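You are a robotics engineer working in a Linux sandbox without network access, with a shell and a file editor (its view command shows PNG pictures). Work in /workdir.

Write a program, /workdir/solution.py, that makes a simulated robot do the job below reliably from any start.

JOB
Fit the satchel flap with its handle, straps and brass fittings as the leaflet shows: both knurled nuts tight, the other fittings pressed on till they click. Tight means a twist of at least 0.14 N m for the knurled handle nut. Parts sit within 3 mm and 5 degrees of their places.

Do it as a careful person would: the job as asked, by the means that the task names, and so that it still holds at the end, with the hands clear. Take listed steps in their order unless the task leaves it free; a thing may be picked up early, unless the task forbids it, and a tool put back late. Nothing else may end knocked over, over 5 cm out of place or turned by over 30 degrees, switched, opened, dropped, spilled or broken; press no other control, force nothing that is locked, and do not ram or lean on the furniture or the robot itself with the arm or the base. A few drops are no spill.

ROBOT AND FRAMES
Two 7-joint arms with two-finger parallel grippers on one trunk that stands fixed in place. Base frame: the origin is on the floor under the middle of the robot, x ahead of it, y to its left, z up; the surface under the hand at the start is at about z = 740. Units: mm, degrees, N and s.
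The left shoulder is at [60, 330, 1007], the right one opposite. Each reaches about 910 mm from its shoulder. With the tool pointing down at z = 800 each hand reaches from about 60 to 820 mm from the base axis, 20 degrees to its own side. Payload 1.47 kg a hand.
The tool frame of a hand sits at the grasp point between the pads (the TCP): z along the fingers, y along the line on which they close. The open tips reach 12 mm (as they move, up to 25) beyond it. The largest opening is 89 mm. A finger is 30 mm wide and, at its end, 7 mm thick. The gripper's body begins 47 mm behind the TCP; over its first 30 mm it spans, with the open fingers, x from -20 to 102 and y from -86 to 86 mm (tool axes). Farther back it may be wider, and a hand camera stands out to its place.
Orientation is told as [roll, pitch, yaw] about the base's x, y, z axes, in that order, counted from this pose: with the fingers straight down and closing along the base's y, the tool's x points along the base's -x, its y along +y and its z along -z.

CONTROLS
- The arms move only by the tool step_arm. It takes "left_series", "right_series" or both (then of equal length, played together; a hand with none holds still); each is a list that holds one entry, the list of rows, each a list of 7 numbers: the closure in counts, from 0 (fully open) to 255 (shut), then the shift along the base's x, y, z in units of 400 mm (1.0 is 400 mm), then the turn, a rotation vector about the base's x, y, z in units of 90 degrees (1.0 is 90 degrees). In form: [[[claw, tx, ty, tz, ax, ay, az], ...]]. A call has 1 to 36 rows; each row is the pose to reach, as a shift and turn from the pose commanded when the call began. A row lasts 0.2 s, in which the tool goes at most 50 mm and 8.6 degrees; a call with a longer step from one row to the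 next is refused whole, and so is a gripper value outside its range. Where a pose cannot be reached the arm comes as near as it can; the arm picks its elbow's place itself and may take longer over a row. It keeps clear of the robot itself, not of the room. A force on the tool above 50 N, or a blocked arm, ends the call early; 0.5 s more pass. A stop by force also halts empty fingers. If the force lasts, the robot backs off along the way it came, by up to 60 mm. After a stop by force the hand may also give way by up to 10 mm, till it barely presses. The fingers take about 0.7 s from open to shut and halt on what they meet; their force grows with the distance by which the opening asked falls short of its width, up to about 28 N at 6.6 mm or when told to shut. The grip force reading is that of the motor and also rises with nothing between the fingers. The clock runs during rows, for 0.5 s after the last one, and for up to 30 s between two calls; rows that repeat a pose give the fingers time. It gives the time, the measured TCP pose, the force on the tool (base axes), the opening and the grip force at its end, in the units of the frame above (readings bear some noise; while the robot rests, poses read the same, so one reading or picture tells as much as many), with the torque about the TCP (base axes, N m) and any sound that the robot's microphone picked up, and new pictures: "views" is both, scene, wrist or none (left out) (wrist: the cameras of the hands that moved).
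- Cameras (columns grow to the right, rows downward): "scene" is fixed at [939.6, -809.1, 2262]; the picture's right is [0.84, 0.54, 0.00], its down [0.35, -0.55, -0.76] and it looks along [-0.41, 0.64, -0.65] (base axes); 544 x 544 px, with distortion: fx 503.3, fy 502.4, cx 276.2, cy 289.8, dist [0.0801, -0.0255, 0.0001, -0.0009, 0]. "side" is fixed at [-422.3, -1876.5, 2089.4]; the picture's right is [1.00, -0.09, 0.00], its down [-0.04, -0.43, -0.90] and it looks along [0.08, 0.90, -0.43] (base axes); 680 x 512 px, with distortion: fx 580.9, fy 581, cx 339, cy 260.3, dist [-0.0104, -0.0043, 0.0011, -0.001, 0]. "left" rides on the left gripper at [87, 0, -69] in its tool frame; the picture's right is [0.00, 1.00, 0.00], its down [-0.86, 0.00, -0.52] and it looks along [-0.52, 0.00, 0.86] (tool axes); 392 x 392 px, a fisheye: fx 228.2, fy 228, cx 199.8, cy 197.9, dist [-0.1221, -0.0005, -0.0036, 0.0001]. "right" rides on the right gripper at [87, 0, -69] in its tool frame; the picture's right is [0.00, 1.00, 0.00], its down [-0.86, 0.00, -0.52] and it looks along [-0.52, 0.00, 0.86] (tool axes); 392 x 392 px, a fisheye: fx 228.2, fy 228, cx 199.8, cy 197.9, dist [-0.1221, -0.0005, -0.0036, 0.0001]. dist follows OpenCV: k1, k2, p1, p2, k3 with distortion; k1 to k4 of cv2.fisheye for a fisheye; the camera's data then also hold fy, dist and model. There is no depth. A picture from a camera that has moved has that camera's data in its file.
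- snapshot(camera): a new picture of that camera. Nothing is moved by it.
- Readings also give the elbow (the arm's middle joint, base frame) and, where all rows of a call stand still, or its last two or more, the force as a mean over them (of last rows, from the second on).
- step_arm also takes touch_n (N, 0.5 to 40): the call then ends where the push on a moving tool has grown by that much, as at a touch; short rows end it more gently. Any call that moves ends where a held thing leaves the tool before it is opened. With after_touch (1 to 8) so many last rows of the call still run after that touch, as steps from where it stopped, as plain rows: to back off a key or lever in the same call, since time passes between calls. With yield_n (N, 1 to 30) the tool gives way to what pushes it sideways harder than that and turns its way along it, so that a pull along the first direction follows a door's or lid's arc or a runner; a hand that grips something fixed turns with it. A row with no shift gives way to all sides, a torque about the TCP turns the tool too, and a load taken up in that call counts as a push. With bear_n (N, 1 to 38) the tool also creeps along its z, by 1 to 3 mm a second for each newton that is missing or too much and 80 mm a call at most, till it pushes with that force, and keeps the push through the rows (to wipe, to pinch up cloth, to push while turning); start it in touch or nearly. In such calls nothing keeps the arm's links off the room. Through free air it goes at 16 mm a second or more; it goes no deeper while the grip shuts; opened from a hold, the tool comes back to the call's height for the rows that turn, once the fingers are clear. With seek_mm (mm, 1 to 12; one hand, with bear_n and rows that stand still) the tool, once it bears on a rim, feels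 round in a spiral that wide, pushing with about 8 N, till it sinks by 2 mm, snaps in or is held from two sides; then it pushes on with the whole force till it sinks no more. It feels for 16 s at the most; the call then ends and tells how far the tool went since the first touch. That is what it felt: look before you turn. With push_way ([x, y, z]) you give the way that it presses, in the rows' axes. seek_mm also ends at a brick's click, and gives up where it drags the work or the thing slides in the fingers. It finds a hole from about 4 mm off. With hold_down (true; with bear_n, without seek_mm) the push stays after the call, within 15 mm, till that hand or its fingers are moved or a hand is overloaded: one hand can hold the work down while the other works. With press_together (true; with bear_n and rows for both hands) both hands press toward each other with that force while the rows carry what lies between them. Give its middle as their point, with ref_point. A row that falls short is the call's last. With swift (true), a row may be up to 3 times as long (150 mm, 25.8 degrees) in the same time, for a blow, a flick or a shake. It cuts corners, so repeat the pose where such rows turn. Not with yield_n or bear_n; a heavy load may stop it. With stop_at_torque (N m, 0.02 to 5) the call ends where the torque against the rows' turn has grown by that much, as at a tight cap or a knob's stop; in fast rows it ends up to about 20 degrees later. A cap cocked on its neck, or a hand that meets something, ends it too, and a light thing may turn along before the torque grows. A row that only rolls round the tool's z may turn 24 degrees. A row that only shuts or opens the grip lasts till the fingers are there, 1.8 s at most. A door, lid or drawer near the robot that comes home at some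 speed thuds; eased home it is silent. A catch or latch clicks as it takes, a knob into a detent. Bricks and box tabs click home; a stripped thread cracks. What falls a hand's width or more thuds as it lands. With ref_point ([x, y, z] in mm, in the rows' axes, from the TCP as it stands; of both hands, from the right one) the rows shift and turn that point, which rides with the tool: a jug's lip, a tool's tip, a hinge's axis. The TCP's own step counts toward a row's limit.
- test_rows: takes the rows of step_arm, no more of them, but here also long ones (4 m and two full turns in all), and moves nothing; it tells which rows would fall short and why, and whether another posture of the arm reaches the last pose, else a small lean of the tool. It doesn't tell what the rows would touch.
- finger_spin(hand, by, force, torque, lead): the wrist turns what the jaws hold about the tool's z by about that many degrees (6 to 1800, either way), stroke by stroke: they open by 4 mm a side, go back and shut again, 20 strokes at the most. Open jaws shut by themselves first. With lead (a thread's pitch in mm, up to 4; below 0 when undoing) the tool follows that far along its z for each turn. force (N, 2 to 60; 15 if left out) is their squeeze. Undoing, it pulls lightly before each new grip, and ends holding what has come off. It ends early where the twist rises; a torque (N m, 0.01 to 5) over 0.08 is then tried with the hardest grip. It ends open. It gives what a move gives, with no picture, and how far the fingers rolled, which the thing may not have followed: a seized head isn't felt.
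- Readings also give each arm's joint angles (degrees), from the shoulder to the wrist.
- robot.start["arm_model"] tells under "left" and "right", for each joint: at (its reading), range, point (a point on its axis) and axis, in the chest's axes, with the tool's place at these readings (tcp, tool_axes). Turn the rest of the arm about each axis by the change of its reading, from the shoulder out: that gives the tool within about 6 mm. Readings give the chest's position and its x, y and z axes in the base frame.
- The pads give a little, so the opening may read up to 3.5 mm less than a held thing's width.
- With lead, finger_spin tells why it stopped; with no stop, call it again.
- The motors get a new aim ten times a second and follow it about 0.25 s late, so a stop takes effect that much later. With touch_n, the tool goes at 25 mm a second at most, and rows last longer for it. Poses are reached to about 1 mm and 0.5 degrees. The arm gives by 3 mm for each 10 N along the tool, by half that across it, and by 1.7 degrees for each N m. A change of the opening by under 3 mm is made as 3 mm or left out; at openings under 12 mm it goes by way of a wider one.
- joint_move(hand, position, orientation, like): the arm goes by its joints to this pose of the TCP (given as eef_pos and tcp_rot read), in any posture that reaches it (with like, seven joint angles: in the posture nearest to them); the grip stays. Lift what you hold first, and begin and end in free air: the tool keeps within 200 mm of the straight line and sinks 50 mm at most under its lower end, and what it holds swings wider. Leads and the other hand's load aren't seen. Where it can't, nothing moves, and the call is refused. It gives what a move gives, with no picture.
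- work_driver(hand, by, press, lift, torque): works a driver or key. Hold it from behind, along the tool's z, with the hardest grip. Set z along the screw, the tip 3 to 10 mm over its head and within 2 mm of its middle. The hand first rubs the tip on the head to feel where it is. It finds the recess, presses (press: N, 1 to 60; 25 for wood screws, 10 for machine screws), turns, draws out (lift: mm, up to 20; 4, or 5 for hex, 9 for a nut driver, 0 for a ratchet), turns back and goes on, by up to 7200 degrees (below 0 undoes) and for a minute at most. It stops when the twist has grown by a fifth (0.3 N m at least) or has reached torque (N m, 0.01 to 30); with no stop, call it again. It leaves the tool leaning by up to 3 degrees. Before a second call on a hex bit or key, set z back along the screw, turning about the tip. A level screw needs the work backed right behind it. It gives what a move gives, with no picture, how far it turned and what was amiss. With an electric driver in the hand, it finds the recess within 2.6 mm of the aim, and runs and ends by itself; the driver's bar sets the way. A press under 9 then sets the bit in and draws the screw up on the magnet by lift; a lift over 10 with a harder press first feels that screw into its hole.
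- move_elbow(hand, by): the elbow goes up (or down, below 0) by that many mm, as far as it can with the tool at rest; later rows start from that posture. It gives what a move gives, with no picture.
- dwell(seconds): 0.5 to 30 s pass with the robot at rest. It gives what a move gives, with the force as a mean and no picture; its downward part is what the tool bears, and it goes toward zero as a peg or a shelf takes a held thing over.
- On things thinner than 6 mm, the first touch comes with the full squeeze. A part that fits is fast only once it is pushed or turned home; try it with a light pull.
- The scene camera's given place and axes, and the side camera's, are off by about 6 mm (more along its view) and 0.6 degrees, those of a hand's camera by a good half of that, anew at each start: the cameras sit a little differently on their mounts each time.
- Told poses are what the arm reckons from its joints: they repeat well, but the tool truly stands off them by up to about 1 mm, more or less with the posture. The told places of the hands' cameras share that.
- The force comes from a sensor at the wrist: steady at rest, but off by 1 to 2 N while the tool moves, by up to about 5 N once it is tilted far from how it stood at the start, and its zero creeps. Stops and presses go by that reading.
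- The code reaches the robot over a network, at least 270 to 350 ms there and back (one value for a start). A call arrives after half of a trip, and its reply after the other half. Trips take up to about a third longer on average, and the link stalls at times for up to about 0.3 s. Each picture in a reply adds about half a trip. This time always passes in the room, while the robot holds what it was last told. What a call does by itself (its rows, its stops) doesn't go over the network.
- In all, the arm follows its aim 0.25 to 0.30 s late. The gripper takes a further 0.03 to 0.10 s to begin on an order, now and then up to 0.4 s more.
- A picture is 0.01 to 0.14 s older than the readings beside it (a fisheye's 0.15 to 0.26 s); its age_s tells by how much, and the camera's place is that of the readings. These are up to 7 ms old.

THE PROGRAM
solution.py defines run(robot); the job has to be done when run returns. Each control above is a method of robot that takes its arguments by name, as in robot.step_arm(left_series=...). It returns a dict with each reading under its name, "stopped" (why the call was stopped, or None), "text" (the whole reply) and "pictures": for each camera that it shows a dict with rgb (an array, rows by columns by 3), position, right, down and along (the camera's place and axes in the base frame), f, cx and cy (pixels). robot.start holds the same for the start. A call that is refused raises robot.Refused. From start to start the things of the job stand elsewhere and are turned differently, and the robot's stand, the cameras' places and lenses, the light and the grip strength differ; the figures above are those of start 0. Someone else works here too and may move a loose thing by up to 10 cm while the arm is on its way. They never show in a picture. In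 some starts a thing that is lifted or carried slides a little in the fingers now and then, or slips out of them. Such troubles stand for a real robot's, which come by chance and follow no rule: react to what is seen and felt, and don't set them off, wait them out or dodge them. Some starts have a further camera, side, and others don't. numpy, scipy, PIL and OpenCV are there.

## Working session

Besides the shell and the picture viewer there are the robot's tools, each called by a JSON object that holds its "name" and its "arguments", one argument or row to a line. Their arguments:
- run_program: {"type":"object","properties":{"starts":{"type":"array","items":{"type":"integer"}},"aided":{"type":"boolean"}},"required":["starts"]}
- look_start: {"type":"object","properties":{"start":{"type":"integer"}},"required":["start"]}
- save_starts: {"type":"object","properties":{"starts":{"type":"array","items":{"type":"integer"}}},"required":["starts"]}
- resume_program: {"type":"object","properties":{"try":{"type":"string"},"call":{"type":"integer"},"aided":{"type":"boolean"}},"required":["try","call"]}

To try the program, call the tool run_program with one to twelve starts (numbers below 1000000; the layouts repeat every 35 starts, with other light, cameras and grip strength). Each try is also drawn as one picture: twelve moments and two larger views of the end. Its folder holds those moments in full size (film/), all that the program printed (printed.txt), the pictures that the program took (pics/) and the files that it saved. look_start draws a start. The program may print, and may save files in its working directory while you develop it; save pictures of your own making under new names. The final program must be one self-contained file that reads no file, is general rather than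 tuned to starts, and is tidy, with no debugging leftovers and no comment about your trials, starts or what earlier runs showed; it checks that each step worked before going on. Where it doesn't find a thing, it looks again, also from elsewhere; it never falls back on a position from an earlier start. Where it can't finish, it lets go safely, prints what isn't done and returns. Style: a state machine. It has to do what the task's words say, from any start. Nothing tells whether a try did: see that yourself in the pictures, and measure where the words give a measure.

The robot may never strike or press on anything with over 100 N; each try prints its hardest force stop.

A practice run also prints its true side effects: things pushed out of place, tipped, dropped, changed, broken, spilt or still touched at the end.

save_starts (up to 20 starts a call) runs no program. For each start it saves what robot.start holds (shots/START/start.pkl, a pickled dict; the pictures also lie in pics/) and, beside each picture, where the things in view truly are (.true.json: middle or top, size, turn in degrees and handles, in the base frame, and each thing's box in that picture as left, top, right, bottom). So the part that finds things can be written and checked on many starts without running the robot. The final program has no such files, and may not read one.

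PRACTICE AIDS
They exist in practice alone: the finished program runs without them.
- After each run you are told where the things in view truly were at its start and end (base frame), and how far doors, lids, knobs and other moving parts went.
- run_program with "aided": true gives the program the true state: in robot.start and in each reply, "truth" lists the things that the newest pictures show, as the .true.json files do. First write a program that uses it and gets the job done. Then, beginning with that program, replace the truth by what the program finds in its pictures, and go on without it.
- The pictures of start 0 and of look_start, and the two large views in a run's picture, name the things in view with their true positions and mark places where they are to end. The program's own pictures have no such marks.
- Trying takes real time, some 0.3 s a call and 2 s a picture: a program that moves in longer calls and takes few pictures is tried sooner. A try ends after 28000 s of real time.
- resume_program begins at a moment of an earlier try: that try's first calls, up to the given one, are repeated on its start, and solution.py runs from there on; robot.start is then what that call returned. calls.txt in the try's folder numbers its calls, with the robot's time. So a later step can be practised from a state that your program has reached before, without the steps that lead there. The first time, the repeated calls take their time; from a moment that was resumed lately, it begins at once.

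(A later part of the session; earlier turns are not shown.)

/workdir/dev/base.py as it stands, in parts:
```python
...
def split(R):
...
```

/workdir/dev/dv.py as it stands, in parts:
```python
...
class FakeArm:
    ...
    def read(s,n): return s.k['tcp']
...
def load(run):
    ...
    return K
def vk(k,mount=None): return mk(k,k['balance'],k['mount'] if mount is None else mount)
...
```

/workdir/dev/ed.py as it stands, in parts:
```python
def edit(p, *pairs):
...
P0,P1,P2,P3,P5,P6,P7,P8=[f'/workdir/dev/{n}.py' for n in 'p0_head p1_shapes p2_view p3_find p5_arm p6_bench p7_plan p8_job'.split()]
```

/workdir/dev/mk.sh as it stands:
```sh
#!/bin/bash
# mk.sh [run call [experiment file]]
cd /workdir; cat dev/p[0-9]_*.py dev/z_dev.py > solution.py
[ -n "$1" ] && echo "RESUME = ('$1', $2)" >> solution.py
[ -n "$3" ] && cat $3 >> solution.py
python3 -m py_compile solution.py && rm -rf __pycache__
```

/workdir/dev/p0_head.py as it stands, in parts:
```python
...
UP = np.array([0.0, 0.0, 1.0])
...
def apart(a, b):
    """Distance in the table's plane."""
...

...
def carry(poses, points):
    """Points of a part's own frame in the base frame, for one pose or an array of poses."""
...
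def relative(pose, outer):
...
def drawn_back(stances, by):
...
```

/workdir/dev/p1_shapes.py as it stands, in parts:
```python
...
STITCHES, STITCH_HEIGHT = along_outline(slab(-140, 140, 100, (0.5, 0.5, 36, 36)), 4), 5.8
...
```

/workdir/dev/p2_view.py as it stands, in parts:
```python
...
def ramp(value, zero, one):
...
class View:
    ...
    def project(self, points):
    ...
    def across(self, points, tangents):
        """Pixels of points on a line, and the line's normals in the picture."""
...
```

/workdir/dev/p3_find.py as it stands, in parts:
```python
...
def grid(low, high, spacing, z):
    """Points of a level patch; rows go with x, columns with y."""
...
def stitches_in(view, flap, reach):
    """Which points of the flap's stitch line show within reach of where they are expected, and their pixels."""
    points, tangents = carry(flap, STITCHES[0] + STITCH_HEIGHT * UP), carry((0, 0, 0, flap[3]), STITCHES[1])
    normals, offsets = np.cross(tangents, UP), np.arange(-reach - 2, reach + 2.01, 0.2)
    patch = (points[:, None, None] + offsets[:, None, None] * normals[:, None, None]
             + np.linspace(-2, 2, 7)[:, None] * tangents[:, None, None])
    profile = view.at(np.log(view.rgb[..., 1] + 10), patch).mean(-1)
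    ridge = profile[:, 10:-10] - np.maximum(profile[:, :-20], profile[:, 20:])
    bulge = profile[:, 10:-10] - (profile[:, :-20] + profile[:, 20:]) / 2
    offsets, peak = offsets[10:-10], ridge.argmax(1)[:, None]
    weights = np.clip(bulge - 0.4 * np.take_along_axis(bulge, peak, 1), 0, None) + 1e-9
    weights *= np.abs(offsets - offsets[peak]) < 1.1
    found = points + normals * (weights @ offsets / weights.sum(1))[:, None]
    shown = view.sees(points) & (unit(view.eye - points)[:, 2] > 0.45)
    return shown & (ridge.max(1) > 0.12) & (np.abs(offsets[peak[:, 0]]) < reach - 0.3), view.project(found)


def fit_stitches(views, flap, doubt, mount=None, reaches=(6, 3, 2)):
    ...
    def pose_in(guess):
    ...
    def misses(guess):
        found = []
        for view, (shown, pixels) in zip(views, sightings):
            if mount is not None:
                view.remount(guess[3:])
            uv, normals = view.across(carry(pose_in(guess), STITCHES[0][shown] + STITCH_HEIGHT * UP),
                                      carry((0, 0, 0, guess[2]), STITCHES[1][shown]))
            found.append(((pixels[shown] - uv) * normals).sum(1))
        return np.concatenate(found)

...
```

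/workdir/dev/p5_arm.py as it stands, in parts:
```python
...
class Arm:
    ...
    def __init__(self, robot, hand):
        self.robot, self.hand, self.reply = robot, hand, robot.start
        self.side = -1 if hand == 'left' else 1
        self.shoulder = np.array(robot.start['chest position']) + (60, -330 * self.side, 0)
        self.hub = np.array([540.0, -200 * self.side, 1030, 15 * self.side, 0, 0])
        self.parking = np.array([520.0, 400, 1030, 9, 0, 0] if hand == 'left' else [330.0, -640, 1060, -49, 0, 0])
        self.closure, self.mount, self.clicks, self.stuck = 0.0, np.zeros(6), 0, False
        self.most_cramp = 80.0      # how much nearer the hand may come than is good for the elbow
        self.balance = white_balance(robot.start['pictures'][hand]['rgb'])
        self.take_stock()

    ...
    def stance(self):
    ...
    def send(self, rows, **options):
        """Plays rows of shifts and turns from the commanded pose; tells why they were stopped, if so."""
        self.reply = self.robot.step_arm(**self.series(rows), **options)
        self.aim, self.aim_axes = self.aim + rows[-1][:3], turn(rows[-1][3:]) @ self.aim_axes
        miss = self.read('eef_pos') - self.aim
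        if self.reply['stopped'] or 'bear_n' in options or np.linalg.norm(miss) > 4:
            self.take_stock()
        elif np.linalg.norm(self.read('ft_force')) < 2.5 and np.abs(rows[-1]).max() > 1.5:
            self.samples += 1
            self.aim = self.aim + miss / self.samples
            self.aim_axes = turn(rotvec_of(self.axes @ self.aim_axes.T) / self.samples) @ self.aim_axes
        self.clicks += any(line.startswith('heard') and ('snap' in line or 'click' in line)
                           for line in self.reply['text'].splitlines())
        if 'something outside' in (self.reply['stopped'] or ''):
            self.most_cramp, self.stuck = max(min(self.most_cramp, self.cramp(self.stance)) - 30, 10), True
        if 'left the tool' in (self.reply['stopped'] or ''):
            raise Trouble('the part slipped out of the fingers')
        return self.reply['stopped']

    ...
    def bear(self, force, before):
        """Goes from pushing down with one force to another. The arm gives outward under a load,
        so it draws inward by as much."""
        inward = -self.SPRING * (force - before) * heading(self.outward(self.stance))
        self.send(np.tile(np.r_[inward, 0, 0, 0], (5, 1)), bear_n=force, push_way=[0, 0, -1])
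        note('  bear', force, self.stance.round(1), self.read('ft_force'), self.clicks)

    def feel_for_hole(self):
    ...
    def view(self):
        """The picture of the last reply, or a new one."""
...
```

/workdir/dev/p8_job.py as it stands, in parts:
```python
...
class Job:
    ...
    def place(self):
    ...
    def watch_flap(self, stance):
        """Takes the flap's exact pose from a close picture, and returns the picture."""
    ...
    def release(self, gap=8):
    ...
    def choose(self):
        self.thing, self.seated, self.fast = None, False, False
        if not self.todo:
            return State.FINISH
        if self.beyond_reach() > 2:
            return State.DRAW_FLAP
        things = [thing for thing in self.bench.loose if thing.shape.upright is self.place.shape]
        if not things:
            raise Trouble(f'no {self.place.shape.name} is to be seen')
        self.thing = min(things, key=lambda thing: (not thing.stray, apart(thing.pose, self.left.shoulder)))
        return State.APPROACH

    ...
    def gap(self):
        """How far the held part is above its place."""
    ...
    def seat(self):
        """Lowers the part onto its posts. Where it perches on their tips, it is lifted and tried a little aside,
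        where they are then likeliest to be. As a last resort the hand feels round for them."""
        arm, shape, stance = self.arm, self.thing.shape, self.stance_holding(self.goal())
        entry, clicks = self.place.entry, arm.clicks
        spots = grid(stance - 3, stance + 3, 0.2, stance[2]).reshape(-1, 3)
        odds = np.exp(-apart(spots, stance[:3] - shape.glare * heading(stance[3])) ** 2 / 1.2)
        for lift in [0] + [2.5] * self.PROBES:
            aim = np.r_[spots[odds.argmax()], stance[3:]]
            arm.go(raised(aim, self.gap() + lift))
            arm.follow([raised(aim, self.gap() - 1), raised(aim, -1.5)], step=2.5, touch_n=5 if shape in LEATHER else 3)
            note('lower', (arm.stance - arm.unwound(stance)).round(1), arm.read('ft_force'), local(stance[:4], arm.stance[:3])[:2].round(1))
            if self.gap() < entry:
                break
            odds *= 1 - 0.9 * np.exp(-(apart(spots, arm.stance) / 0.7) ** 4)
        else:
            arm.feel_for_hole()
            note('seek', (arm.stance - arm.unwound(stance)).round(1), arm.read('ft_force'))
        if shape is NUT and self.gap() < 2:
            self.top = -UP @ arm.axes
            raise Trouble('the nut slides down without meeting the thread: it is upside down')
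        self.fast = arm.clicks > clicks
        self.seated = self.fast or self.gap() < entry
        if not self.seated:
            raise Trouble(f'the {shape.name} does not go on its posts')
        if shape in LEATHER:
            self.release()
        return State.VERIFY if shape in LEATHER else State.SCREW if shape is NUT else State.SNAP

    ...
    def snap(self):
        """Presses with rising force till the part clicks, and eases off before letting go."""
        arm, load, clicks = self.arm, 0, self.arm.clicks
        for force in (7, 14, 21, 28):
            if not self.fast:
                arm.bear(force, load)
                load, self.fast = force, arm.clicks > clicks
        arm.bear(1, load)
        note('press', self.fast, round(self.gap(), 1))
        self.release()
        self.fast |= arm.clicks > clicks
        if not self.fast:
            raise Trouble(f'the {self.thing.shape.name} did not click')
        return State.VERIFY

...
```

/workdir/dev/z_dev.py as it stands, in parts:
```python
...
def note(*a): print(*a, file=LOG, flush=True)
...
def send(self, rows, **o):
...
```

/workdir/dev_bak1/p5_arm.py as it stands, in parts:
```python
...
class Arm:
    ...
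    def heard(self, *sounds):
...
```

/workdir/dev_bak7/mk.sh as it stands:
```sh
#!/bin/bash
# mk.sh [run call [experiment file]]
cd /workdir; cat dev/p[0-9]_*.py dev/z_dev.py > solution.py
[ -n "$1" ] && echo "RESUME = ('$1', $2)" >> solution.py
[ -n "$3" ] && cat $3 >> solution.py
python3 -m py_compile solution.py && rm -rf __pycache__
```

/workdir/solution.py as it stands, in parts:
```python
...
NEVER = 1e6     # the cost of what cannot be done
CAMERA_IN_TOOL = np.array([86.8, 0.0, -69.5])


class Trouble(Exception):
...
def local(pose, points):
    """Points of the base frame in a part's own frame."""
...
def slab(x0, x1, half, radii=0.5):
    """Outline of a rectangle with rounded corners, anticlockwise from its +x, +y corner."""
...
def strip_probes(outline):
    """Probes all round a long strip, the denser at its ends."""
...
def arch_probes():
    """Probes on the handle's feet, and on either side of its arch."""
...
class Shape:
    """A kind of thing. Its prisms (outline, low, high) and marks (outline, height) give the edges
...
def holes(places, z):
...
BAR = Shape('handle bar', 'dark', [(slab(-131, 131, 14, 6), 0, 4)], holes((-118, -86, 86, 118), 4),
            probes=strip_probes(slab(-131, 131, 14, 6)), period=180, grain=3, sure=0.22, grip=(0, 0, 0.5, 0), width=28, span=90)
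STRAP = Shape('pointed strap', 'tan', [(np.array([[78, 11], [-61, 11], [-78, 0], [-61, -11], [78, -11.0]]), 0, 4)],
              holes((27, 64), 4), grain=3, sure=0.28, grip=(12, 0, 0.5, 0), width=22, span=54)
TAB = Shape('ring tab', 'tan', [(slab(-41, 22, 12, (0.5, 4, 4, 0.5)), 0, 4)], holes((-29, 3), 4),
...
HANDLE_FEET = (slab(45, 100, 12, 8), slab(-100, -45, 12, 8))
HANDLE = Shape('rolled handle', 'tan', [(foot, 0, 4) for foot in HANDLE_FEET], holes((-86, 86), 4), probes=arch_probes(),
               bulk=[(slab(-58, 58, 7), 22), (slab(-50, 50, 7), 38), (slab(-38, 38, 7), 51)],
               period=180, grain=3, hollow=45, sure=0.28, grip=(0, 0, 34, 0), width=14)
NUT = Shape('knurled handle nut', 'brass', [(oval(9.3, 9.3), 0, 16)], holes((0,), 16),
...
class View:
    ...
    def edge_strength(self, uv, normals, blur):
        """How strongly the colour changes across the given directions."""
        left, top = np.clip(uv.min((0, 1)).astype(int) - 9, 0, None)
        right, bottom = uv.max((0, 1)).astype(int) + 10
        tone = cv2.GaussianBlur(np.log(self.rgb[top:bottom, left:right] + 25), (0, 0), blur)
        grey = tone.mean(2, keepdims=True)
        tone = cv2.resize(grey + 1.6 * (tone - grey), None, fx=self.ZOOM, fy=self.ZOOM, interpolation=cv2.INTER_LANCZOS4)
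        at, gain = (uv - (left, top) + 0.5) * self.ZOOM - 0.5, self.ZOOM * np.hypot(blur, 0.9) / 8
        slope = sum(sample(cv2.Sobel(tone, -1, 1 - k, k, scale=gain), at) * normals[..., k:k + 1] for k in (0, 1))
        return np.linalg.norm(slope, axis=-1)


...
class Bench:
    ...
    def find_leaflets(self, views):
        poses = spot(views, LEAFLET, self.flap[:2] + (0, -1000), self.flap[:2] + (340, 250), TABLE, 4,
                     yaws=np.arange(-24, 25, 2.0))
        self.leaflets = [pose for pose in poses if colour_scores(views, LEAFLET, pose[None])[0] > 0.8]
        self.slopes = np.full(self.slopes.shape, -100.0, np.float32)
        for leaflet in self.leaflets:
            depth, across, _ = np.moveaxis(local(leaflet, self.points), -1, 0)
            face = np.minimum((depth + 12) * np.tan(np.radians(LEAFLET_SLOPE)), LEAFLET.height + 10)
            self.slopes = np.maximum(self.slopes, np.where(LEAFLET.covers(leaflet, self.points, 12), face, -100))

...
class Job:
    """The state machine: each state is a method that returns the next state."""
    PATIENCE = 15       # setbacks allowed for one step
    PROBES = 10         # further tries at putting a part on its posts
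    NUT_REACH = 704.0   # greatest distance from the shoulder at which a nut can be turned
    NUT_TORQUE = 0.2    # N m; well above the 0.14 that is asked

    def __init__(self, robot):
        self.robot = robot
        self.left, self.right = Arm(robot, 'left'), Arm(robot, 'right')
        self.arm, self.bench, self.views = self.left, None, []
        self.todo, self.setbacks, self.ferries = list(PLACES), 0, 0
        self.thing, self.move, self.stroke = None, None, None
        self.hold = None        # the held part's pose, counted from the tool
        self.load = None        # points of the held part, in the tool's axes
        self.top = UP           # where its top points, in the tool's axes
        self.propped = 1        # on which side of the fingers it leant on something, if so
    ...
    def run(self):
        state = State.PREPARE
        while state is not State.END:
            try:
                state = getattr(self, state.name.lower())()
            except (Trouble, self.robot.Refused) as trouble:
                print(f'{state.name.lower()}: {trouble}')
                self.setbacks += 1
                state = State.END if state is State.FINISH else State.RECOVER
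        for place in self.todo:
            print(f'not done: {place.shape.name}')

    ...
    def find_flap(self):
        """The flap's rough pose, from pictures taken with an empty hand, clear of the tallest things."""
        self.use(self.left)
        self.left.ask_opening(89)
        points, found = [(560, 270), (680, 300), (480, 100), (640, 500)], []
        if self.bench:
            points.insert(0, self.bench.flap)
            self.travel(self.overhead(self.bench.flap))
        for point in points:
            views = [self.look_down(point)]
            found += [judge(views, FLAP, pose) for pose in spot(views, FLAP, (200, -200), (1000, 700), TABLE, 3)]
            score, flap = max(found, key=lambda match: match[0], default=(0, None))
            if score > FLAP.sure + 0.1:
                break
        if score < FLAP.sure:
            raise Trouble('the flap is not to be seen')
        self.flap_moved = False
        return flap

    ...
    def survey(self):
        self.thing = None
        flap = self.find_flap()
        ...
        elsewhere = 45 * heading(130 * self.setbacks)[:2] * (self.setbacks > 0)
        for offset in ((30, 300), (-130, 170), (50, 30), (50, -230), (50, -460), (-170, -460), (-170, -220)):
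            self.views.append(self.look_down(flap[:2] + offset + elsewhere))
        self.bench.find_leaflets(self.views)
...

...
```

```bash
cd /workdir; rm -rf dev_bak8; cp -r dev dev_bak8; cat dev/ed.py; python3 - <<'E'
exec(open('/workdir/dev/ed.py').read())
edit(P3,('''    """Which points of the flap's stitch line show within reach of where they are expected, and their pixels."""''',
'''    """Which points of the flap's stitch line show within reach of where they are expected, where, and their pixels."""'''),
('''    return shown & (ridge.max(1) > 0.12) & (np.abs(offsets[peak[:, 0]]) < reach - 0.3), view.project(found)
''','''    shown &= (ridge.max(1) > 0.12) & (np.abs(offsets[peak[:, 0]]) < reach - 0.3)
    return shown, found[shown], view.project(found)[shown]
'''),
('''        for view, (shown, pixels) in zip(views, sightings):
''','''        for view, (shown, points, pixels) in zip(views, sightings):
'''),
('''            uv, normals = view.across(carry(pose_in(guess), STITCHES[0][shown] + STITCH_HEIGHT * UP),
                                      carry((0, 0, 0, guess[2]), STITCHES[1][shown]))
            found.append(((pixels[shown] - uv) * normals).sum(1))
''','''            line = carry(pose_in(guess), STITCHES[0][shown] + STITCH_HEIGHT * UP)
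            tangents = carry((0, 0, 0, guess[2]), STITCHES[1][shown])
            uv, normals = view.across(line + tangents * ((points - line) * tangents).sum(1, keepdims=True), tangents)
            found.append(((pixels - uv) * normals).sum(1))
'''))
E
cat > /tmp/f2.py <<'E'
exec(open('/workdir/dev/dv.py').read())
new=fit_stitches
old_ns=dict(globals()); exec(open('/workdir/dev_bak8/p3_find.py').read(),old_ns); old=old_ns['fit_stitches']
import collections
S=collections.defaultdict(list)
def watch(fit,v,f):
    near=fit([v],f,(2,2,.5)); far=fit([v],f,(8,8,2),reaches=(24,12,6,3,2))
    return (far if far[2]>near[2]+12 else near), far[2]>near[2]+12
for run in sys.argv[1:]:
    K=load(run)
    for i,k in enumerate(K):
        if k['state']=='align':
            v=vk(k); f=k['flap']
            (a,fa),(b,fb)=watch(old,v,f),watch(new,v,f)
            S[k['thing'][0]].append(np.r_[relative(f,a[0])[[0,1,3]],relative(f,b[0])[[0,1,3]]])
            if np.abs(S[k['thing'][0]][-1]).max()>1.5: print(run,i,k['thing'][0],S[k['thing'][0]][-1].round(1),a[2],b[2],fa,fb)
for n,v in S.items(): print(n,len(v),np.sqrt((np.array(v)**2).mean(0)).round(2),np.median(np.abs(v),0).round(2))
E
time python3 /tmp/f2.py 052_start70 047_start39 047_start37 048_start73 048_start77 047_start54 052_start74 052_start81
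```

```text
def edit(p, *pairs):
    s=open(p).read()
    for a,b in pairs:
        assert s.count(a)==1,(p,a,s.count(a))
        s=s.replace(a,b)
    open(p,'w').write(s)
def between(p,a,b,new):
    s=open(p).read(); i=s.index(a); j=s.index(b,i) if b else len(s); open(p,'w').write(s[:i]+new+s[j:])
P0,P1,P2,P3,P5,P6,P7,P8=[f'/workdir/dev/{n}.py' for n in 'p0_head p1_shapes p2_view p3_find p5_arm p6_bench p7_plan p8_job'.split()]
052_start70 115 name card frame [11.1  0.4  0.  -0.   0.3  0.2] 58 50 False False
052_start70 117 name card frame [-0.1  1.6 -0.1 -0.1  1.5  0. ] 63 61 False False
052_start70 119 name card frame [-15.3   0.4   0.    0.   -0.1   0.3] 65 34 False False
047_start39 56 rivet cap [-1.8  1.4  0.2 -1.8  1.4  0.2] 74 74 False False
047_start39 59 rivet cap [ 1.6 -1.2  0.1  1.6 -1.2  0.1] 66 66 False False
handle bar 8 [0.33 0.17 0.09 0.33 0.17 0.09] [0.28 0.08 0.09 0.28 0.08 0.09]
ring tab 16 [0.47 0.42 0.1  0.47 0.42 0.1 ] [0.32 0.18 0.08 0.32 0.18 0.08]
rolled handle 8 [0.27 0.37 0.07 0.27 0.37 0.07] [0.24 0.1  0.05 0.24 0.1  0.05]
knurled handle nut 16 [0.41 0.52 0.05 0.4  0.52 0.05] [0.17 0.33 0.05 0.17 0.33 0.05]
pointed strap 16 [0.39 0.59 0.06 0.39 0.59 0.06] [0.19 0.34 0.05 0.19 0.34 0.05]
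rivet cap 49 [0.49 0.56 0.09 0.49 0.56 0.09] [0.25 0.27 0.05 0.25 0.27 0.05]
strap keeper 16 [0.47 0.6  0.07 0.47 0.6  0.07] [0.35 0.52 0.03 0.35 0.52 0.03]
name card frame 10 [5.98 0.59 0.08 0.36 0.54 0.12] [0.24 0.25 0.04 0.03 0.21 0.06]
oval turn lock 8 [0.33 0.41 0.07 0.33 0.41 0.07] [0.27 0.23 0.05 0.27 0.23 0.05]
real	0m55.747s
user	0m54.634s
sys	0m1.742s
```

```bash
cd /workdir; python3 - <<'E'
exec(open('/workdir/dev/ed.py').read())
edit(P5,('''        self.closure, self.mount, self.clicks, self.stuck = 0.0, np.zeros(6), 0, False
''','''        self.closure, self.mount, self.stuck = 0.0, np.zeros(6), False
        self.latched = False        # whether a part was heard to click home, and not to pop off again
'''),
('''        self.clicks += any(line.startswith('heard') and ('snap' in line or 'click' in line)
                           for line in self.reply['text'].splitlines())
''','''        for sound in re.findall('snap|click|pop', ' '.join(re.findall('^heard.*', self.reply['text'], re.M))):
            self.latched = sound != 'pop'
'''),
('''        """Goes from pushing down with one force to another. The arm gives outward under a load,
        so it draws inward by as much."""
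''','''        """Goes from pushing down with one force to another, and tells the force that it then keeps.
        The arm gives outward under a load, so it draws inward by as much."""
'''),
('''        self.send(np.tile(np.r_[inward, 0, 0, 0], (5, 1)), bear_n=force, push_way=[0, 0, -1])
        note('  bear', force, self.stance.round(1), self.read('ft_force'), self.clicks)
''','''        stopped = self.send(np.tile(np.r_[inward, 0, 0, 0], (5, 1)), bear_n=force, push_way=[0, 0, -1])
        note('  bear', force, self.stance.round(1), self.read('ft_force'), self.latched)
        return 1 if stopped else force
'''))
edit(P8,('''        self.thing, self.seated, self.fast = None, False, False
''','''        self.thing, self.seated, self.fast, self.left.latched = None, False, False, False
'''),
('''        entry, clicks = self.place.entry, arm.clicks
        spots = grid(stance - 3, stance + 3, 0.2, stance[2]).reshape(-1, 3)
''','''        entry, spots = self.place.entry, grid(stance - 3, stance + 3, 0.2, stance[2]).reshape(-1, 3)
'''),
('''            odds *= 1 - 0.9 * np.exp(-(apart(spots, arm.stance) / 0.7) ** 4)
''','''            odds *= 1 - 0.9 * ramp(self.gap(), entry - 0.5, entry + 1.5) * np.exp(-(apart(spots, arm.stance) / 0.7) ** 4)
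'''),
('''        self.fast = arm.clicks > clicks
        self.seated = self.fast or self.gap() < entry
        if not self.seated:
            raise''','''        self.seated = arm.latched or self.gap() < entry
        if not self.seated:
            self.watch_flap(drawn_back(stance, 50))
            raise'''),
('''        arm, load, clicks = self.arm, 0, self.arm.clicks
        for force in (7, 14, 21, 28):
            if not self.fast:
                arm.bear(force, load)
                load, self.fast = force, arm.clicks > clicks
        arm.bear(1, load)
        note('press', self.fast, round(self.gap(), 1))
        self.release()
        self.fast |= arm.clicks > clicks
        if not self.fast:
''','''        arm, load = self.arm, 0
        for force in (7, 14, 21, 28):
            if not arm.latched:
                load = arm.bear(force, load)
        arm.bear(1, load)
        note('press', arm.latched, round(self.gap(), 1))
        self.release()
        self.fast = arm.latched
        if not self.fast:
'''))
E
grep -n "clicks" dev/p*.py dev/z_dev.py dev/x_stress.py; python3 - <<'E'
import glob,re,collections,numpy as np
S=collections.defaultdict(list)
for f in glob.glob('/workdir/runs/04[6-8]_*/log.txt')+glob.glob('/workdir/runs/052*/log.txt'):
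    for b in re.split(r'\n(?=[A-Z_]+ call)',open(f).read()):
        if b.startswith('SEAT'):
            n=b.split('\n')[0].split()[-1]
            for l in re.findall(r'^lower \[([^\]]*)\]',b,re.M): S[n].append(float(l.split()[2]))
for n,v in S.items(): print(n,sorted(collections.Counter(np.round(np.array(v)*2)/2).items()).__repr__().replace('np.float64',''))
E
```

```text
dev/p8_job.py:445:        """Presses with rising force till the part clicks, and eases off before letting go."""
bar [((-0.5), 2), ((0.0), 18), ((0.5), 8), ((1.0), 2), ((1.5), 1)]
tab [((-0.5), 6), ((0.0), 47), ((0.5), 6), ((3.0), 1), ((3.5), 1), ((9.5), 3), ((15.5), 1), ((16.0), 7), ((16.5), 1)]
handle [((-0.5), 4), ((-0.0), 30), ((0.5), 4), ((1.5), 1), ((2.5), 1), ((3.0), 1), ((6.5), 1), ((8.0), 1), ((8.5), 2), ((9.5), 4), ((10.0), 1), ((10.5), 4), ((11.5), 1), ((12.0), 3)]
nut [((-0.0), 1), ((0.5), 1), ((4.0), 4), ((4.5), 35), ((5.0), 11), ((6.0), 3), ((6.5), 3), ((7.0), 1)]
strap [((-0.5), 7), ((-0.0), 38), ((0.5), 10), ((1.0), 1), ((9.0), 3), ((9.5), 4), ((10.5), 2), ((11.0), 1)]
cap [((-0.5), 1), ((0.0), 1), ((0.5), 3), ((1.0), 37), ((1.5), 56), ((2.0), 2), ((2.5), 1), ((4.0), 5), ((4.5), 32), ((5.0), 27), ((5.5), 7), ((6.0), 8), ((6.5), 9), ((7.0), 5), ((7.5), 1)]
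keeper [((1.0), 26), ((1.5), 26), ((2.0), 2), ((2.5), 5), ((3.0), 7), ((3.5), 9), ((4.0), 19), ((4.5), 8), ((5.0), 2), ((5.5), 6), ((6.0), 3), ((6.5), 1)]
frame [((0.5), 1), ((1.0), 8), ((1.5), 15), ((2.0), 2), ((2.5), 5), ((3.0), 4), ((4.0), 5), ((4.5), 31), ((5.0), 4), ((5.5), 3), ((6.0), 4)]
lock [((1.0), 10), ((1.5), 11), ((2.0), 2), ((2.5), 4), ((3.0), 3), ((3.5), 11), ((4.0), 13), ((4.5), 29)]
```

```bash
cd /workdir; python3 - <<'E'
exec(open('/workdir/dev/ed.py').read())
edit(P8,('''            except (Trouble, self.robot.Refused) as trouble:
''','''            except (Trouble, self.robot.Refused, *BAD_DATA) as trouble:
'''),
('''    NUT_TORQUE = 0.2    # N m; well above the 0.14 that is asked
''','''    NUT_TORQUE = 0.2    # N m; well above the 0.14 that is asked
    LOOKOUTS = ((560, 270), (680, 300), (480, 100), (640, 500))     # over which the camera looks about for the flap
    SWEEP = ((30, 300), (-130, 170), (50, 30), (50, -230), (50, -460), (-170, -460), (-170, -220))      # from the flap
'''),
('''        points, found = [(560, 270), (680, 300), (480, 100), (640, 500)], []
''','''        points, found = list(self.LOOKOUTS), []
'''),
('''        for offset in ((30, 300), (-130, 170), (50, 30), (50, -230), (50, -460), (-170, -460), (-170, -220)):
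''','''        for offset in self.SWEEP:
'''))
edit(P0,('''CAMERA_IN_TOOL = np.array([86.8, 0.0, -69.5])
''','''CAMERA_IN_TOOL = np.array([86.8, 0.0, -69.5])
BAD_DATA = (ValueError, IndexError, cv2.error)      # raised where a picture or a plan holds too little to go by
'''))
E
cat > dev/final.sh <<'E'
#!/bin/bash
cd /workdir; cat dev/p[0-9]_*.py | grep -v '^ *note(' > solution.py
python3 -m py_compile solution.py && rm -rf __pycache__
E
chmod +x dev/final.sh; dev/final.sh; wc solution.py; grep -n "note" solution.py; python3 -m pyflakes solution.py; python3 - <<'E'
import ast,re,collections
src=open('/workdir/solution.py').read(); t=ast.parse(src)
names=collections.Counter(re.findall(r'[A-Za-z_]\w*',src))
for n in ast.walk(t):
    if isinstance(n,(ast.FunctionDef,ast.ClassDef)) and names[n.name]<2: print('unused def',n.name)
    if isinstance(n,ast.Name) and isinstance(n.ctx,ast.Store) and names[n.id]<2: print('unused',n.id)
    if isinstance(n,ast.Attribute) and isinstance(n.ctx,ast.Store) and names[n.attr]<2: print('unused attr',n.attr)
    if isinstance(n,ast.FunctionDef):
        st={x.id for x in ast.walk(n) if isinstance(x,ast.Name) and isinstance(x.ctx,ast.Store)}|{a.arg for a in n.args.args}
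        ld={x.id for x in ast.walk(n) if isinstance(x,ast.Name) and isinstance(x.ctx,ast.Load)}
        if st-ld-{'_','self'}: print(n.name,st-ld-{'_','self'})
print([ (i+1,len(l)) for i,l in enumerate(src.split('\n')) if len(l)>120])
E
```

```text
  1891  11966 100157 solution.py
find_leaflets {'across'}
unused def prepare
unused def survey
unused def calibrate
unused def list_parts
unused def draw_flap
unused def choose
unused def inspect
unused def approach
unused def pick
unused def set_down
unused def align
unused def seat
unused def screw
unused def verify
unused def recover
unused def finish
[(281, 128), (287, 121), (446, 121), (1774, 121)]
python3.13: No module named pyflakes
```

```bash
cd /workdir; sed -n '281p;287p;446p;1774p' solution.py; python3 - <<'E'
exec(open('/workdir/dev/ed.py').read())
edit(P6,('''            depth, across, _ = np.moveaxis(local(leaflet, self.points), -1, 0)
''','''            depth = local(leaflet, self.points)[..., 0]
'''))
edit(P1,('''            probes=strip_probes(slab(-131, 131, 14, 6)), period=180, grain=3, sure=0.22, grip=(0, 0, 0.5, 0), width=28, span=90)
''','''            probes=strip_probes(slab(-131, 131, 14, 6)),
            period=180, grain=3, sure=0.22, grip=(0, 0, 0.5, 0), width=28, span=90)
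'''),
('''HANDLE = Shape('rolled handle', 'tan', [(foot, 0, 4) for foot in HANDLE_FEET], holes((-86, 86), 4), probes=arch_probes(),
               bulk=[(slab(-58, 58, 7), 22), (slab(-50, 50, 7), 38), (slab(-38, 38, 7), 51)],
''','''HANDLE = Shape('rolled handle', 'tan', [(foot, 0, 4) for foot in HANDLE_FEET], holes((-86, 86), 4),
               bulk=[(slab(-58, 58, 7), 22), (slab(-50, 50, 7), 38), (slab(-38, 38, 7), 51)], probes=arch_probes(),
'''))
edit(P2,('''        tone = cv2.resize(grey + 1.6 * (tone - grey), None, fx=self.ZOOM, fy=self.ZOOM, interpolation=cv2.INTER_LANCZOS4)
''','''        tone = grey + 1.6 * (tone - grey)
        tone = cv2.resize(tone, None, fx=self.ZOOM, fy=self.ZOOM, interpolation=cv2.INTER_LANCZOS4)
'''))
edit(P8,('''            odds *= 1 - 0.9 * ramp(self.gap(), entry - 0.5, entry + 1.5) * np.exp(-(apart(spots, arm.stance) / 0.7) ** 4)
''','''            missed = ramp(self.gap(), entry - 0.5, entry + 1.5)
            odds *= 1 - 0.9 * missed * np.exp(-(apart(spots, arm.stance) / 0.7) ** 4)
'''))
E
dev/mk.sh
```

```text
            probes=strip_probes(slab(-131, 131, 14, 6)), period=180, grain=3, sure=0.22, grip=(0, 0, 0.5, 0), width=28, span=90)
HANDLE = Shape('rolled handle', 'tan', [(foot, 0, 4) for foot in HANDLE_FEET], holes((-86, 86), 4), probes=arch_probes(),
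        tone = cv2.resize(grey + 1.6 * (tone - grey), None, fx=self.ZOOM, fy=self.ZOOM, interpolation=cv2.INTER_LANCZOS4)
            odds *= 1 - 0.9 * ramp(self.gap(), entry - 0.5, entry + 1.5) * np.exp(-(apart(spots, arm.stance) / 0.7) ** 4)
```

{"name": "run_program", "arguments": {
  "starts": [105,109,113,115,118,120,122,124]
}}

```text
start 105: the program ran to its end; ended at 1355 s after 575 calls; force stops 0; side effects: none; picture: runs/054_start105/film.png
truly, at the start (base frame, mm): satchel flap middle [705.0, 327.0, 753.0], turned -92.0 degrees; handle bar middle [668.0, 582.0, 756.0], turned -27.0 degrees; pointed strap middle [696.0, 635.0, 756.0], turned -117.0 degrees; pointed strap middle [724.0, 689.0, 756.0], turned -117.0 degrees; ring tab middle [772.0, 74.0, 758.0], turned 15.0 degrees; ring tab middle [787.0, 16.0, 758.0], turned 15.0 degrees; rolled handle middle [469.0, 365.0, 765.0], turned 77.0 degrees; knurled handle nut middle [681.0, 18.0, 748.0], turned -6.0 degrees; strap keeper middle [522.0, 156.0, 744.0], turned -16.0 degrees; knurled handle nut middle [576.0, 113.0, 748.0], turned -29.0 degrees; strap keeper middle [552.0, -18.0, 744.0], turned 101.0 degrees; rivet cap middle [592.0, -144.0, 745.0], turned -18.0 degrees; rivet cap middle [513.0, 235.0, 745.0], turned -162.0 degrees; rivet cap middle [558.0, -171.0, 745.0], turned 103.0 degrees; rivet cap middle [720.0, -36.0, 745.0], turned 104.0 degrees; rivet cap middle [500.0, 90.0, 745.0], turned 18.0 degrees
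truly, at the end (base frame, mm): satchel flap middle [684.0, 328.0, 753.0], turned -93.0 degrees; handle bar middle [754.0, 324.0, 747.0], turned 87.0 degrees; pointed strap middle [620.0, 246.0, 747.0], turned -93.0 degrees; pointed strap middle [629.0, 415.0, 747.0], turned -92.0 degrees; ring tab middle [748.0, 210.0, 753.0], turned -93.0 degrees; ring tab middle [760.0, 438.0, 753.0], turned 87.0 degrees; rolled handle middle [753.0, 325.0, 778.0], turned 87.0 degrees; knurled handle nut middle [758.0, 410.0, 765.0], turned -72.0 degrees; strap keeper middle [607.0, 246.0, 750.0], turned -93.0 degrees; knurled handle nut middle [749.0, 238.0, 765.0], turned 67.0 degrees; strap keeper middle [616.0, 416.0, 750.0], turned -92.0 degrees; rivet cap middle [693.0, 412.0, 754.0], turned 27.0 degrees; rivet cap middle [748.0, 206.0, 758.0], turned -179.0 degrees; rivet cap middle [647.0, 244.0, 754.0], turned 148.0 degrees; rivet cap middle [656.0, 414.0, 754.0], turned 131.0 degrees; rivet cap middle [759.0, 442.0, 758.0], turned 74.0 degrees
align: the part slipped out of the fingers
align: the part slipped out of the fingers
set_down: the part slipped out of the fingers

start 109: the program ran to its end; ended at 1130 s after 485 calls; force stops 0; side effects: none; picture: runs/054_start109/film.png
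truly, at the start (base frame, mm): satchel flap middle [620.0, 268.0, 753.0], turned -91.0 degrees; handle bar middle [622.0, 531.0, 756.0], turned -6.0 degrees; pointed strap middle [629.0, 591.0, 756.0], turned -96.0 degrees; pointed strap middle [636.0, 650.0, 756.0], turned -96.0 degrees; ring tab middle [639.0, 43.0, 758.0], turned 11.0 degrees; ring tab middle [650.0, -16.0, 758.0], turned 11.0 degrees; rolled handle middle [439.0, 311.0, 765.0], turned 94.0 degrees; knurled handle nut middle [488.0, -199.0, 748.0], turned 150.0 degrees; strap keeper middle [540.0, -1.0, 744.0], turned 89.0 degrees; knurled handle nut middle [414.0, -73.0, 748.0], turned -35.0 degrees; strap keeper middle [663.0, -144.0, 744.0], turned 165.0 degrees; rivet cap middle [430.0, 63.0, 745.0], turned 84.0 degrees; rivet cap middle [480.0, -39.0, 745.0], turned 94.0 degrees; rivet cap middle [522.0, 54.0, 745.0], turned 21.0 degrees; rivet cap middle [374.0, 380.0, 745.0], turned 98.0 degrees; rivet cap middle [381.0, 160.0, 745.0], turned 177.0 degrees
truly, at the end (base frame, mm): satchel flap middle [620.0, 267.0, 753.0], turned -91.0 degrees; handle bar middle [691.0, 266.0, 747.0], turned -91.0 degrees; pointed strap middle [560.0, 183.0, 747.0], turned -91.0 degrees; pointed strap middle [563.0, 353.0, 747.0], turned -91.0 degrees; ring tab middle [687.0, 152.0, 753.0], turned -91.0 degrees; ring tab middle [694.0, 380.0, 753.0], turned 89.0 degrees; rolled handle middle [690.0, 267.0, 778.0], turned 89.0 degrees; knurled handle nut middle [692.0, 352.0, 765.0], turned -92.0 degrees; strap keeper middle [547.0, 184.0, 750.0], turned 89.0 degrees; knurled handle nut middle [689.0, 180.0, 765.0], turned 127.0 degrees; strap keeper middle [550.0, 354.0, 750.0], turned -91.0 degrees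; rivet cap middle [624.0, 182.0, 754.0], turned 98.0 degrees; rivet cap middle [587.0, 183.0, 754.0], turned 36.0 degrees; rivet cap middle [688.0, 148.0, 758.0], turned -100.0 degrees; rivet cap middle [693.0, 384.0, 758.0], turned -156.0 degrees; rivet cap middle [590.0, 353.0, 754.0], turned -59.0 degrees
pick: the fingers did not close on the knurled handle nut

start 113: the program ran to its end; ended at 1265 s after 564 calls; force stops 0; side effects: none; picture: runs/054_start113/film.png
truly, at the start (base frame, mm): satchel flap middle [653.0, 233.0, 753.0], turned -94.0 degrees; handle bar middle [624.0, 477.0, 756.0], turned 22.0 degrees; pointed strap middle [602.0, 533.0, 756.0], turned -68.0 degrees; pointed strap middle [580.0, 588.0, 756.0], turned -68.0 degrees; ring tab middle [712.0, 28.0, 758.0], turned -21.0 degrees; ring tab middle [691.0, -29.0, 758.0], turned -21.0 degrees; rolled handle middle [460.0, 260.0, 765.0], turned -80.0 degrees; knurled handle nut middle [457.0, -191.0, 748.0], turned -136.0 degrees; strap keeper middle [689.0, -143.0, 744.0], turned -37.0 degrees; knurled handle nut middle [635.0, -143.0, 748.0], turned -5.0 degrees; strap keeper middle [767.0, -144.0, 744.0], turned -168.0 degrees; rivet cap middle [524.0, -9.0, 745.0], turned -94.0 degrees; rivet cap middle [563.0, 49.0, 745.0], turned 123.0 degrees; rivet cap middle [599.0, -106.0, 745.0], turned -90.0 degrees; rivet cap middle [505.0, 62.0, 745.0], turned -130.0 degrees; rivet cap middle [511.0, -104.0, 745.0], turned -79.0 degrees
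truly, at the end (base frame, mm): satchel flap middle [652.0, 233.0, 753.0], turned -94.0 degrees; handle bar middle [723.0, 228.0, 747.0], turned -94.0 degrees; pointed strap middle [588.0, 152.0, 747.0], turned -94.0 degrees; pointed strap middle [600.0, 321.0, 747.0], turned -94.0 degrees; ring tab middle [714.0, 114.0, 753.0], turned -94.0 degrees; ring tab middle [731.0, 341.0, 753.0], turned 86.0 degrees; rolled handle middle [722.0, 228.0, 778.0], turned -94.0 degrees; knurled handle nut middle [716.0, 142.0, 765.0], turned -19.0 degrees; strap keeper middle [575.0, 153.0, 750.0], turned -94.0 degrees; knurled handle nut middle [728.0, 313.0, 765.0], turned -170.0 degrees; strap keeper middle [587.0, 322.0, 750.0], turned -94.0 degrees; rivet cap middle [731.0, 345.0, 758.0], turned 10.0 degrees; rivet cap middle [651.0, 147.0, 754.0], turned 135.0 degrees; rivet cap middle [714.0, 110.0, 758.0], turned 121.0 degrees; rivet cap middle [614.0, 150.0, 754.0], turned -24.0 degrees; rivet cap middle [626.0, 320.0, 754.0], turned -79.0 degrees
align: the part slipped out of the fingers
align: the part slipped out of the fingers
align: the part slipped out of the fingers

start 115: the program ran to its end; ended at 1099 s after 478 calls; force stops 0; side effects: none; picture: runs/054_start115/film.png
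truly, at the start (base frame, mm): satchel flap middle [579.0, 222.0, 753.0], turned -90.0 degrees; handle bar middle [560.0, 489.0, 756.0], turned -29.0 degrees; pointed strap middle [590.0, 541.0, 756.0], turned -119.0 degrees; pointed strap middle [619.0, 593.0, 756.0], turned -119.0 degrees; ring tab middle [651.0, -47.0, 758.0], turned 15.0 degrees; ring tab middle [666.0, -105.0, 758.0], turned 15.0 degrees; rolled handle middle [441.0, 277.0, 765.0], turned -93.0 degrees; knurled handle nut middle [529.0, -45.0, 748.0], turned 159.0 degrees; strap keeper middle [718.0, 107.0, 744.0], turned 76.0 degrees; knurled handle nut middle [548.0, -130.0, 748.0], turned 8.0 degrees; strap keeper middle [446.0, 7.0, 744.0], turned -21.0 degrees; rivet cap middle [466.0, -38.0, 745.0], turned 173.0 degrees; rivet cap middle [372.0, 180.0, 745.0], turned 70.0 degrees; rivet cap middle [459.0, -174.0, 745.0], turned 88.0 degrees; rivet cap middle [373.0, 97.0, 745.0], turned -167.0 degrees; oval turn lock middle [791.0, -206.0, 749.0], turned -41.0 degrees
truly, at the end (base frame, mm): satchel flap middle [579.0, 221.0, 753.0], turned -92.0 degrees; handle bar middle [650.0, 218.0, 747.0], turned -92.0 degrees; pointed strap middle [517.0, 139.0, 747.0], turned -92.0 degrees; pointed strap middle [524.0, 308.0, 747.0], turned -92.0 degrees; ring tab middle [644.0, 104.0, 753.0], turned -92.0 degrees; ring tab middle [655.0, 332.0, 753.0], turned 88.0 degrees; rolled handle middle [649.0, 219.0, 778.0], turned -92.0 degrees; knurled handle nut middle [646.0, 132.0, 765.0], turned -58.0 degrees; strap keeper middle [511.0, 309.0, 750.0], turned 87.0 degrees; knurled handle nut middle [653.0, 304.0, 765.0], turned 29.0 degrees; strap keeper middle [504.0, 139.0, 750.0], turned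 -92.0 degrees; rivet cap middle [581.0, 136.0, 754.0], turned -160.0 degrees; rivet cap middle [644.0, 100.0, 758.0], turned -82.0 degrees; rivet cap middle [551.0, 307.0, 754.0], turned -143.0 degrees; rivet cap middle [544.0, 138.0, 754.0], turned 128.0 degrees; rivet cap middle [654.0, 336.0, 758.0], turned -122.0 degrees
pick: the fingers did not close on the knurled handle nut

start 118: the program ran to its end; ended at 1400 s after 614 calls; force stops 0; side effects: none; picture: runs/054_start118/film.png
truly, at the start (base frame, mm): satchel flap middle [641.0, 277.0, 753.0], turned -78.0 degrees; handle bar middle [719.0, 486.0, 756.0], turned 0.0 degrees; pointed strap middle [719.0, 546.0, 756.0], turned -90.0 degrees; pointed strap middle [719.0, 606.0, 756.0], turned -90.0 degrees; ring tab middle [701.0, 64.0, 758.0], turned 5.0 degrees; ring tab middle [706.0, 5.0, 758.0], turned 5.0 degrees; rolled handle middle [433.0, 325.0, 765.0], turned -114.0 degrees; knurled handle nut middle [470.0, -28.0, 748.0], turned -35.0 degrees; strap keeper middle [453.0, 104.0, 744.0], turned -86.0 degrees; knurled handle nut middle [732.0, -73.0, 748.0], turned -151.0 degrees; strap keeper middle [561.0, 53.0, 744.0], turned 177.0 degrees; rivet cap middle [670.0, -206.0, 745.0], turned -60.0 degrees; rivet cap middle [460.0, 159.0, 745.0], turned -60.0 degrees; rivet cap middle [686.0, -67.0, 745.0], turned 153.0 degrees; oval turn lock middle [653.0, -127.0, 749.0], turned 133.0 degrees; name card frame middle [513.0, -186.0, 744.0], turned 74.0 degrees
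truly, at the end (base frame, mm): satchel flap middle [641.0, 278.0, 753.0], turned -80.0 degrees; handle bar middle [711.0, 291.0, 747.0], turned -80.0 degrees; pointed strap middle [598.0, 184.0, 747.0], turned -80.0 degrees; pointed strap middle [569.0, 351.0, 747.0], turned -80.0 degrees; ring tab middle [730.0, 178.0, 753.0], turned -79.0 degrees; ring tab middle [692.0, 403.0, 753.0], turned 100.0 degrees; rolled handle middle [710.0, 291.0, 778.0], turned 100.0 degrees; knurled handle nut middle [725.0, 206.0, 765.0], turned 72.0 degrees; strap keeper middle [585.0, 182.0, 750.0], turned -80.0 degrees; knurled handle nut middle [695.0, 375.0, 765.0], turned -28.0 degrees; strap keeper middle [556.0, 349.0, 750.0], turned 100.0 degrees; rivet cap middle [661.0, 195.0, 754.0], turned -65.0 degrees; rivet cap middle [690.0, 407.0, 758.0], turned 3.0 degrees; rivet cap middle [595.0, 356.0, 754.0], turned 117.0 degrees; rivet cap middle [731.0, 174.0, 758.0], turned 174.0 degrees; rivet cap middle [625.0, 189.0, 754.0], turned -90.0 degrees
align: the part slipped out of the fingers
align: the part slipped out of the fingers
verify: the rivet cap does not sit at its place
align: the rivet cap has slid in the fingers

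start 120: the program ran to its end; ended at 1207 s after 526 calls; force stops 0; side effects: none; picture: runs/054_start120/film.png
truly, at the start (base frame, mm): satchel flap middle [643.0, 236.0, 753.0], turned -92.0 degrees; handle bar middle [536.0, 441.0, 756.0], turned 0.0 degrees; pointed strap middle [537.0, 501.0, 756.0], turned -90.0 degrees; pointed strap middle [536.0, 561.0, 756.0], turned -90.0 degrees; ring tab middle [685.0, -41.0, 758.0], turned -20.0 degrees; ring tab middle [664.0, -97.0, 758.0], turned -20.0 degrees; rolled handle middle [477.0, 291.0, 765.0], turned -90.0 degrees; knurled handle nut middle [578.0, 53.0, 748.0], turned 110.0 degrees; strap keeper middle [453.0, 126.0, 744.0], turned -69.0 degrees; knurled handle nut middle [496.0, 25.0, 748.0], turned 24.0 degrees; strap keeper middle [759.0, 32.0, 744.0], turned 81.0 degrees; rivet cap middle [534.0, -229.0, 745.0], turned 109.0 degrees; rivet cap middle [488.0, 61.0, 745.0], turned 10.0 degrees; rivet cap middle [412.0, 146.0, 745.0], turned -109.0 degrees; rivet cap middle [449.0, 28.0, 745.0], turned 46.0 degrees; oval turn lock middle [463.0, -169.0, 749.0], turned -79.0 degrees
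truly, at the end (base frame, mm): satchel flap middle [645.0, 237.0, 753.0], turned -94.0 degrees; handle bar middle [715.0, 232.0, 747.0], turned -94.0 degrees; pointed strap middle [580.0, 157.0, 747.0], turned -94.0 degrees; pointed strap middle [593.0, 326.0, 747.0], turned -94.0 degrees; ring tab middle [706.0, 118.0, 753.0], turned -94.0 degrees; ring tab middle [724.0, 346.0, 753.0], turned 86.0 degrees; rolled handle middle [714.0, 233.0, 778.0], turned -94.0 degrees; knurled handle nut middle [721.0, 318.0, 765.0], turned -36.0 degrees; strap keeper middle [566.0, 158.0, 750.0], turned -94.0 degrees; knurled handle nut middle [708.0, 146.0, 765.0], turned 140.0 degrees; strap keeper middle [579.0, 328.0, 750.0], turned 86.0 degrees; rivet cap middle [606.0, 155.0, 754.0], turned 121.0 degrees; rivet cap middle [643.0, 152.0, 754.0], turned 20.0 degrees; rivet cap middle [706.0, 115.0, 758.0], turned -70.0 degrees; rivet cap middle [723.0, 350.0, 758.0], turned -119.0 degrees; rivet cap middle [619.0, 325.0, 754.0], turned -111.0 degrees
pick: the part slipped out of the fingers
align: the part slipped out of the fingers

start 122: the program ran to its end; ended at 1215 s after 533 calls; force stops 0; side effects: none; picture: runs/054_start122/film.png
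truly, at the start (base frame, mm): satchel flap middle [649.0, 210.0, 753.0], turned -89.0 degrees; handle bar middle [570.0, 446.0, 756.0], turned 14.0 degrees; pointed strap middle [557.0, 504.0, 756.0], turned -76.0 degrees; pointed strap middle [542.0, 562.0, 756.0], turned -76.0 degrees; ring tab middle [685.0, -3.0, 758.0], turned 14.0 degrees; ring tab middle [700.0, -61.0, 758.0], turned 14.0 degrees; rolled handle middle [436.0, 171.0, 765.0], turned 78.0 degrees; knurled handle nut middle [415.0, -99.0, 748.0], turned 153.0 degrees; strap keeper middle [486.0, -92.0, 744.0], turned 129.0 degrees; knurled handle nut middle [772.0, -182.0, 748.0], turned -156.0 degrees; strap keeper middle [530.0, 25.0, 744.0], turned 1.0 degrees; rivet cap middle [510.0, 271.0, 745.0], turned -43.0 degrees; rivet cap middle [515.0, -15.0, 745.0], turned 133.0 degrees; rivet cap middle [588.0, -167.0, 745.0], turned -159.0 degrees; rivet cap middle [497.0, 74.0, 745.0], turned -136.0 degrees; rivet cap middle [607.0, 22.0, 745.0], turned -37.0 degrees
truly, at the end (base frame, mm): satchel flap middle [649.0, 209.0, 753.0], turned -92.0 degrees; handle bar middle [719.0, 206.0, 747.0], turned -92.0 degrees; pointed strap middle [588.0, 125.0, 747.0], turned -92.0 degrees; pointed strap middle [593.0, 294.0, 747.0], turned -90.0 degrees; ring tab middle [715.0, 92.0, 753.0], turned -92.0 degrees; ring tab middle [722.0, 321.0, 753.0], turned 88.0 degrees; rolled handle middle [719.0, 207.0, 778.0], turned 88.0 degrees; knurled handle nut middle [716.0, 121.0, 765.0], turned -109.0 degrees; strap keeper middle [579.0, 296.0, 750.0], turned 88.0 degrees; knurled handle nut middle [721.0, 293.0, 765.0], turned 137.0 degrees; strap keeper middle [574.0, 126.0, 750.0], turned -91.0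 degrees; rivet cap middle [715.0, 89.0, 758.0], turned 165.0 degrees; rivet cap middle [619.0, 294.0, 754.0], turned -121.0 degrees; rivet cap middle [651.0, 123.0, 754.0], turned 143.0 degrees; rivet cap middle [722.0, 325.0, 758.0], turned 41.0 degrees; rivet cap middle [614.0, 125.0, 754.0], turned -114.0 degrees
pick: the fingers did not close on the rivet cap

start 124: the program ran to its end; ended at 1167 s after 494 calls; force stops 0; side effects: none; picture: runs/054_start124/film.png
truly, at the start (base frame, mm): satchel flap middle [598.0, 273.0, 753.0], turned -97.0 degrees; handle bar middle [606.0, 520.0, 756.0], turned 1.0 degrees; pointed strap middle [605.0, 580.0, 756.0], turned -89.0 degrees; pointed strap middle [604.0, 640.0, 756.0], turned -89.0 degrees; ring tab middle [677.0, 41.0, 758.0], turned 10.0 degrees; ring tab middle [687.0, -18.0, 758.0], turned 10.0 degrees; rolled handle middle [406.0, 412.0, 765.0], turned -71.0 degrees; knurled handle nut middle [388.0, -158.0, 748.0], turned -92.0 degrees; strap keeper middle [589.0, 31.0, 744.0], turned 58.0 degrees; knurled handle nut middle [382.0, 69.0, 748.0], turned -107.0 degrees; strap keeper middle [762.0, -86.0, 744.0], turned 77.0 degrees; rivet cap middle [421.0, 218.0, 745.0], turned 62.0 degrees; rivet cap middle [369.0, 236.0, 745.0], turned -26.0 degrees; rivet cap middle [480.0, -23.0, 745.0], turned 77.0 degrees; rivet cap middle [609.0, -95.0, 745.0], turned 75.0 degrees; rivet cap middle [441.0, -7.0, 745.0], turned 17.0 degrees
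truly, at the end (base frame, mm): satchel flap middle [603.0, 273.0, 753.0], turned -100.0 degrees; handle bar middle [672.0, 261.0, 747.0], turned 81.0 degrees; pointed strap middle [530.0, 200.0, 747.0], turned -100.0 degrees; pointed strap middle [559.0, 366.0, 747.0], turned -99.0 degrees; ring tab middle [653.0, 150.0, 753.0], turned -100.0 degrees; ring tab middle [691.0, 374.0, 753.0], turned 81.0 degrees; rolled handle middle [672.0, 263.0, 778.0], turned 80.0 degrees; knurled handle nut middle [686.0, 346.0, 765.0], turned 44.0 degrees; strap keeper middle [518.0, 202.0, 750.0], turned -99.0 degrees; knurled handle nut middle [658.0, 177.0, 765.0], turned -5.0 degrees; strap keeper middle [546.0, 369.0, 750.0], turned -99.0 degrees; rivet cap middle [622.0, 356.0, 754.0], turned 11.0 degrees; rivet cap middle [692.0, 378.0, 758.0], turned -93.0 degrees; rivet cap middle [652.0, 145.0, 758.0], turned 156.0 degrees; rivet cap middle [557.0, 195.0, 754.0], turned 112.0 degrees; rivet cap middle [586.0, 362.0, 754.0], turned 124.0 degrees
pick: the part slipped out of the fingers
pick: the fingers did not close on the rivet cap
```

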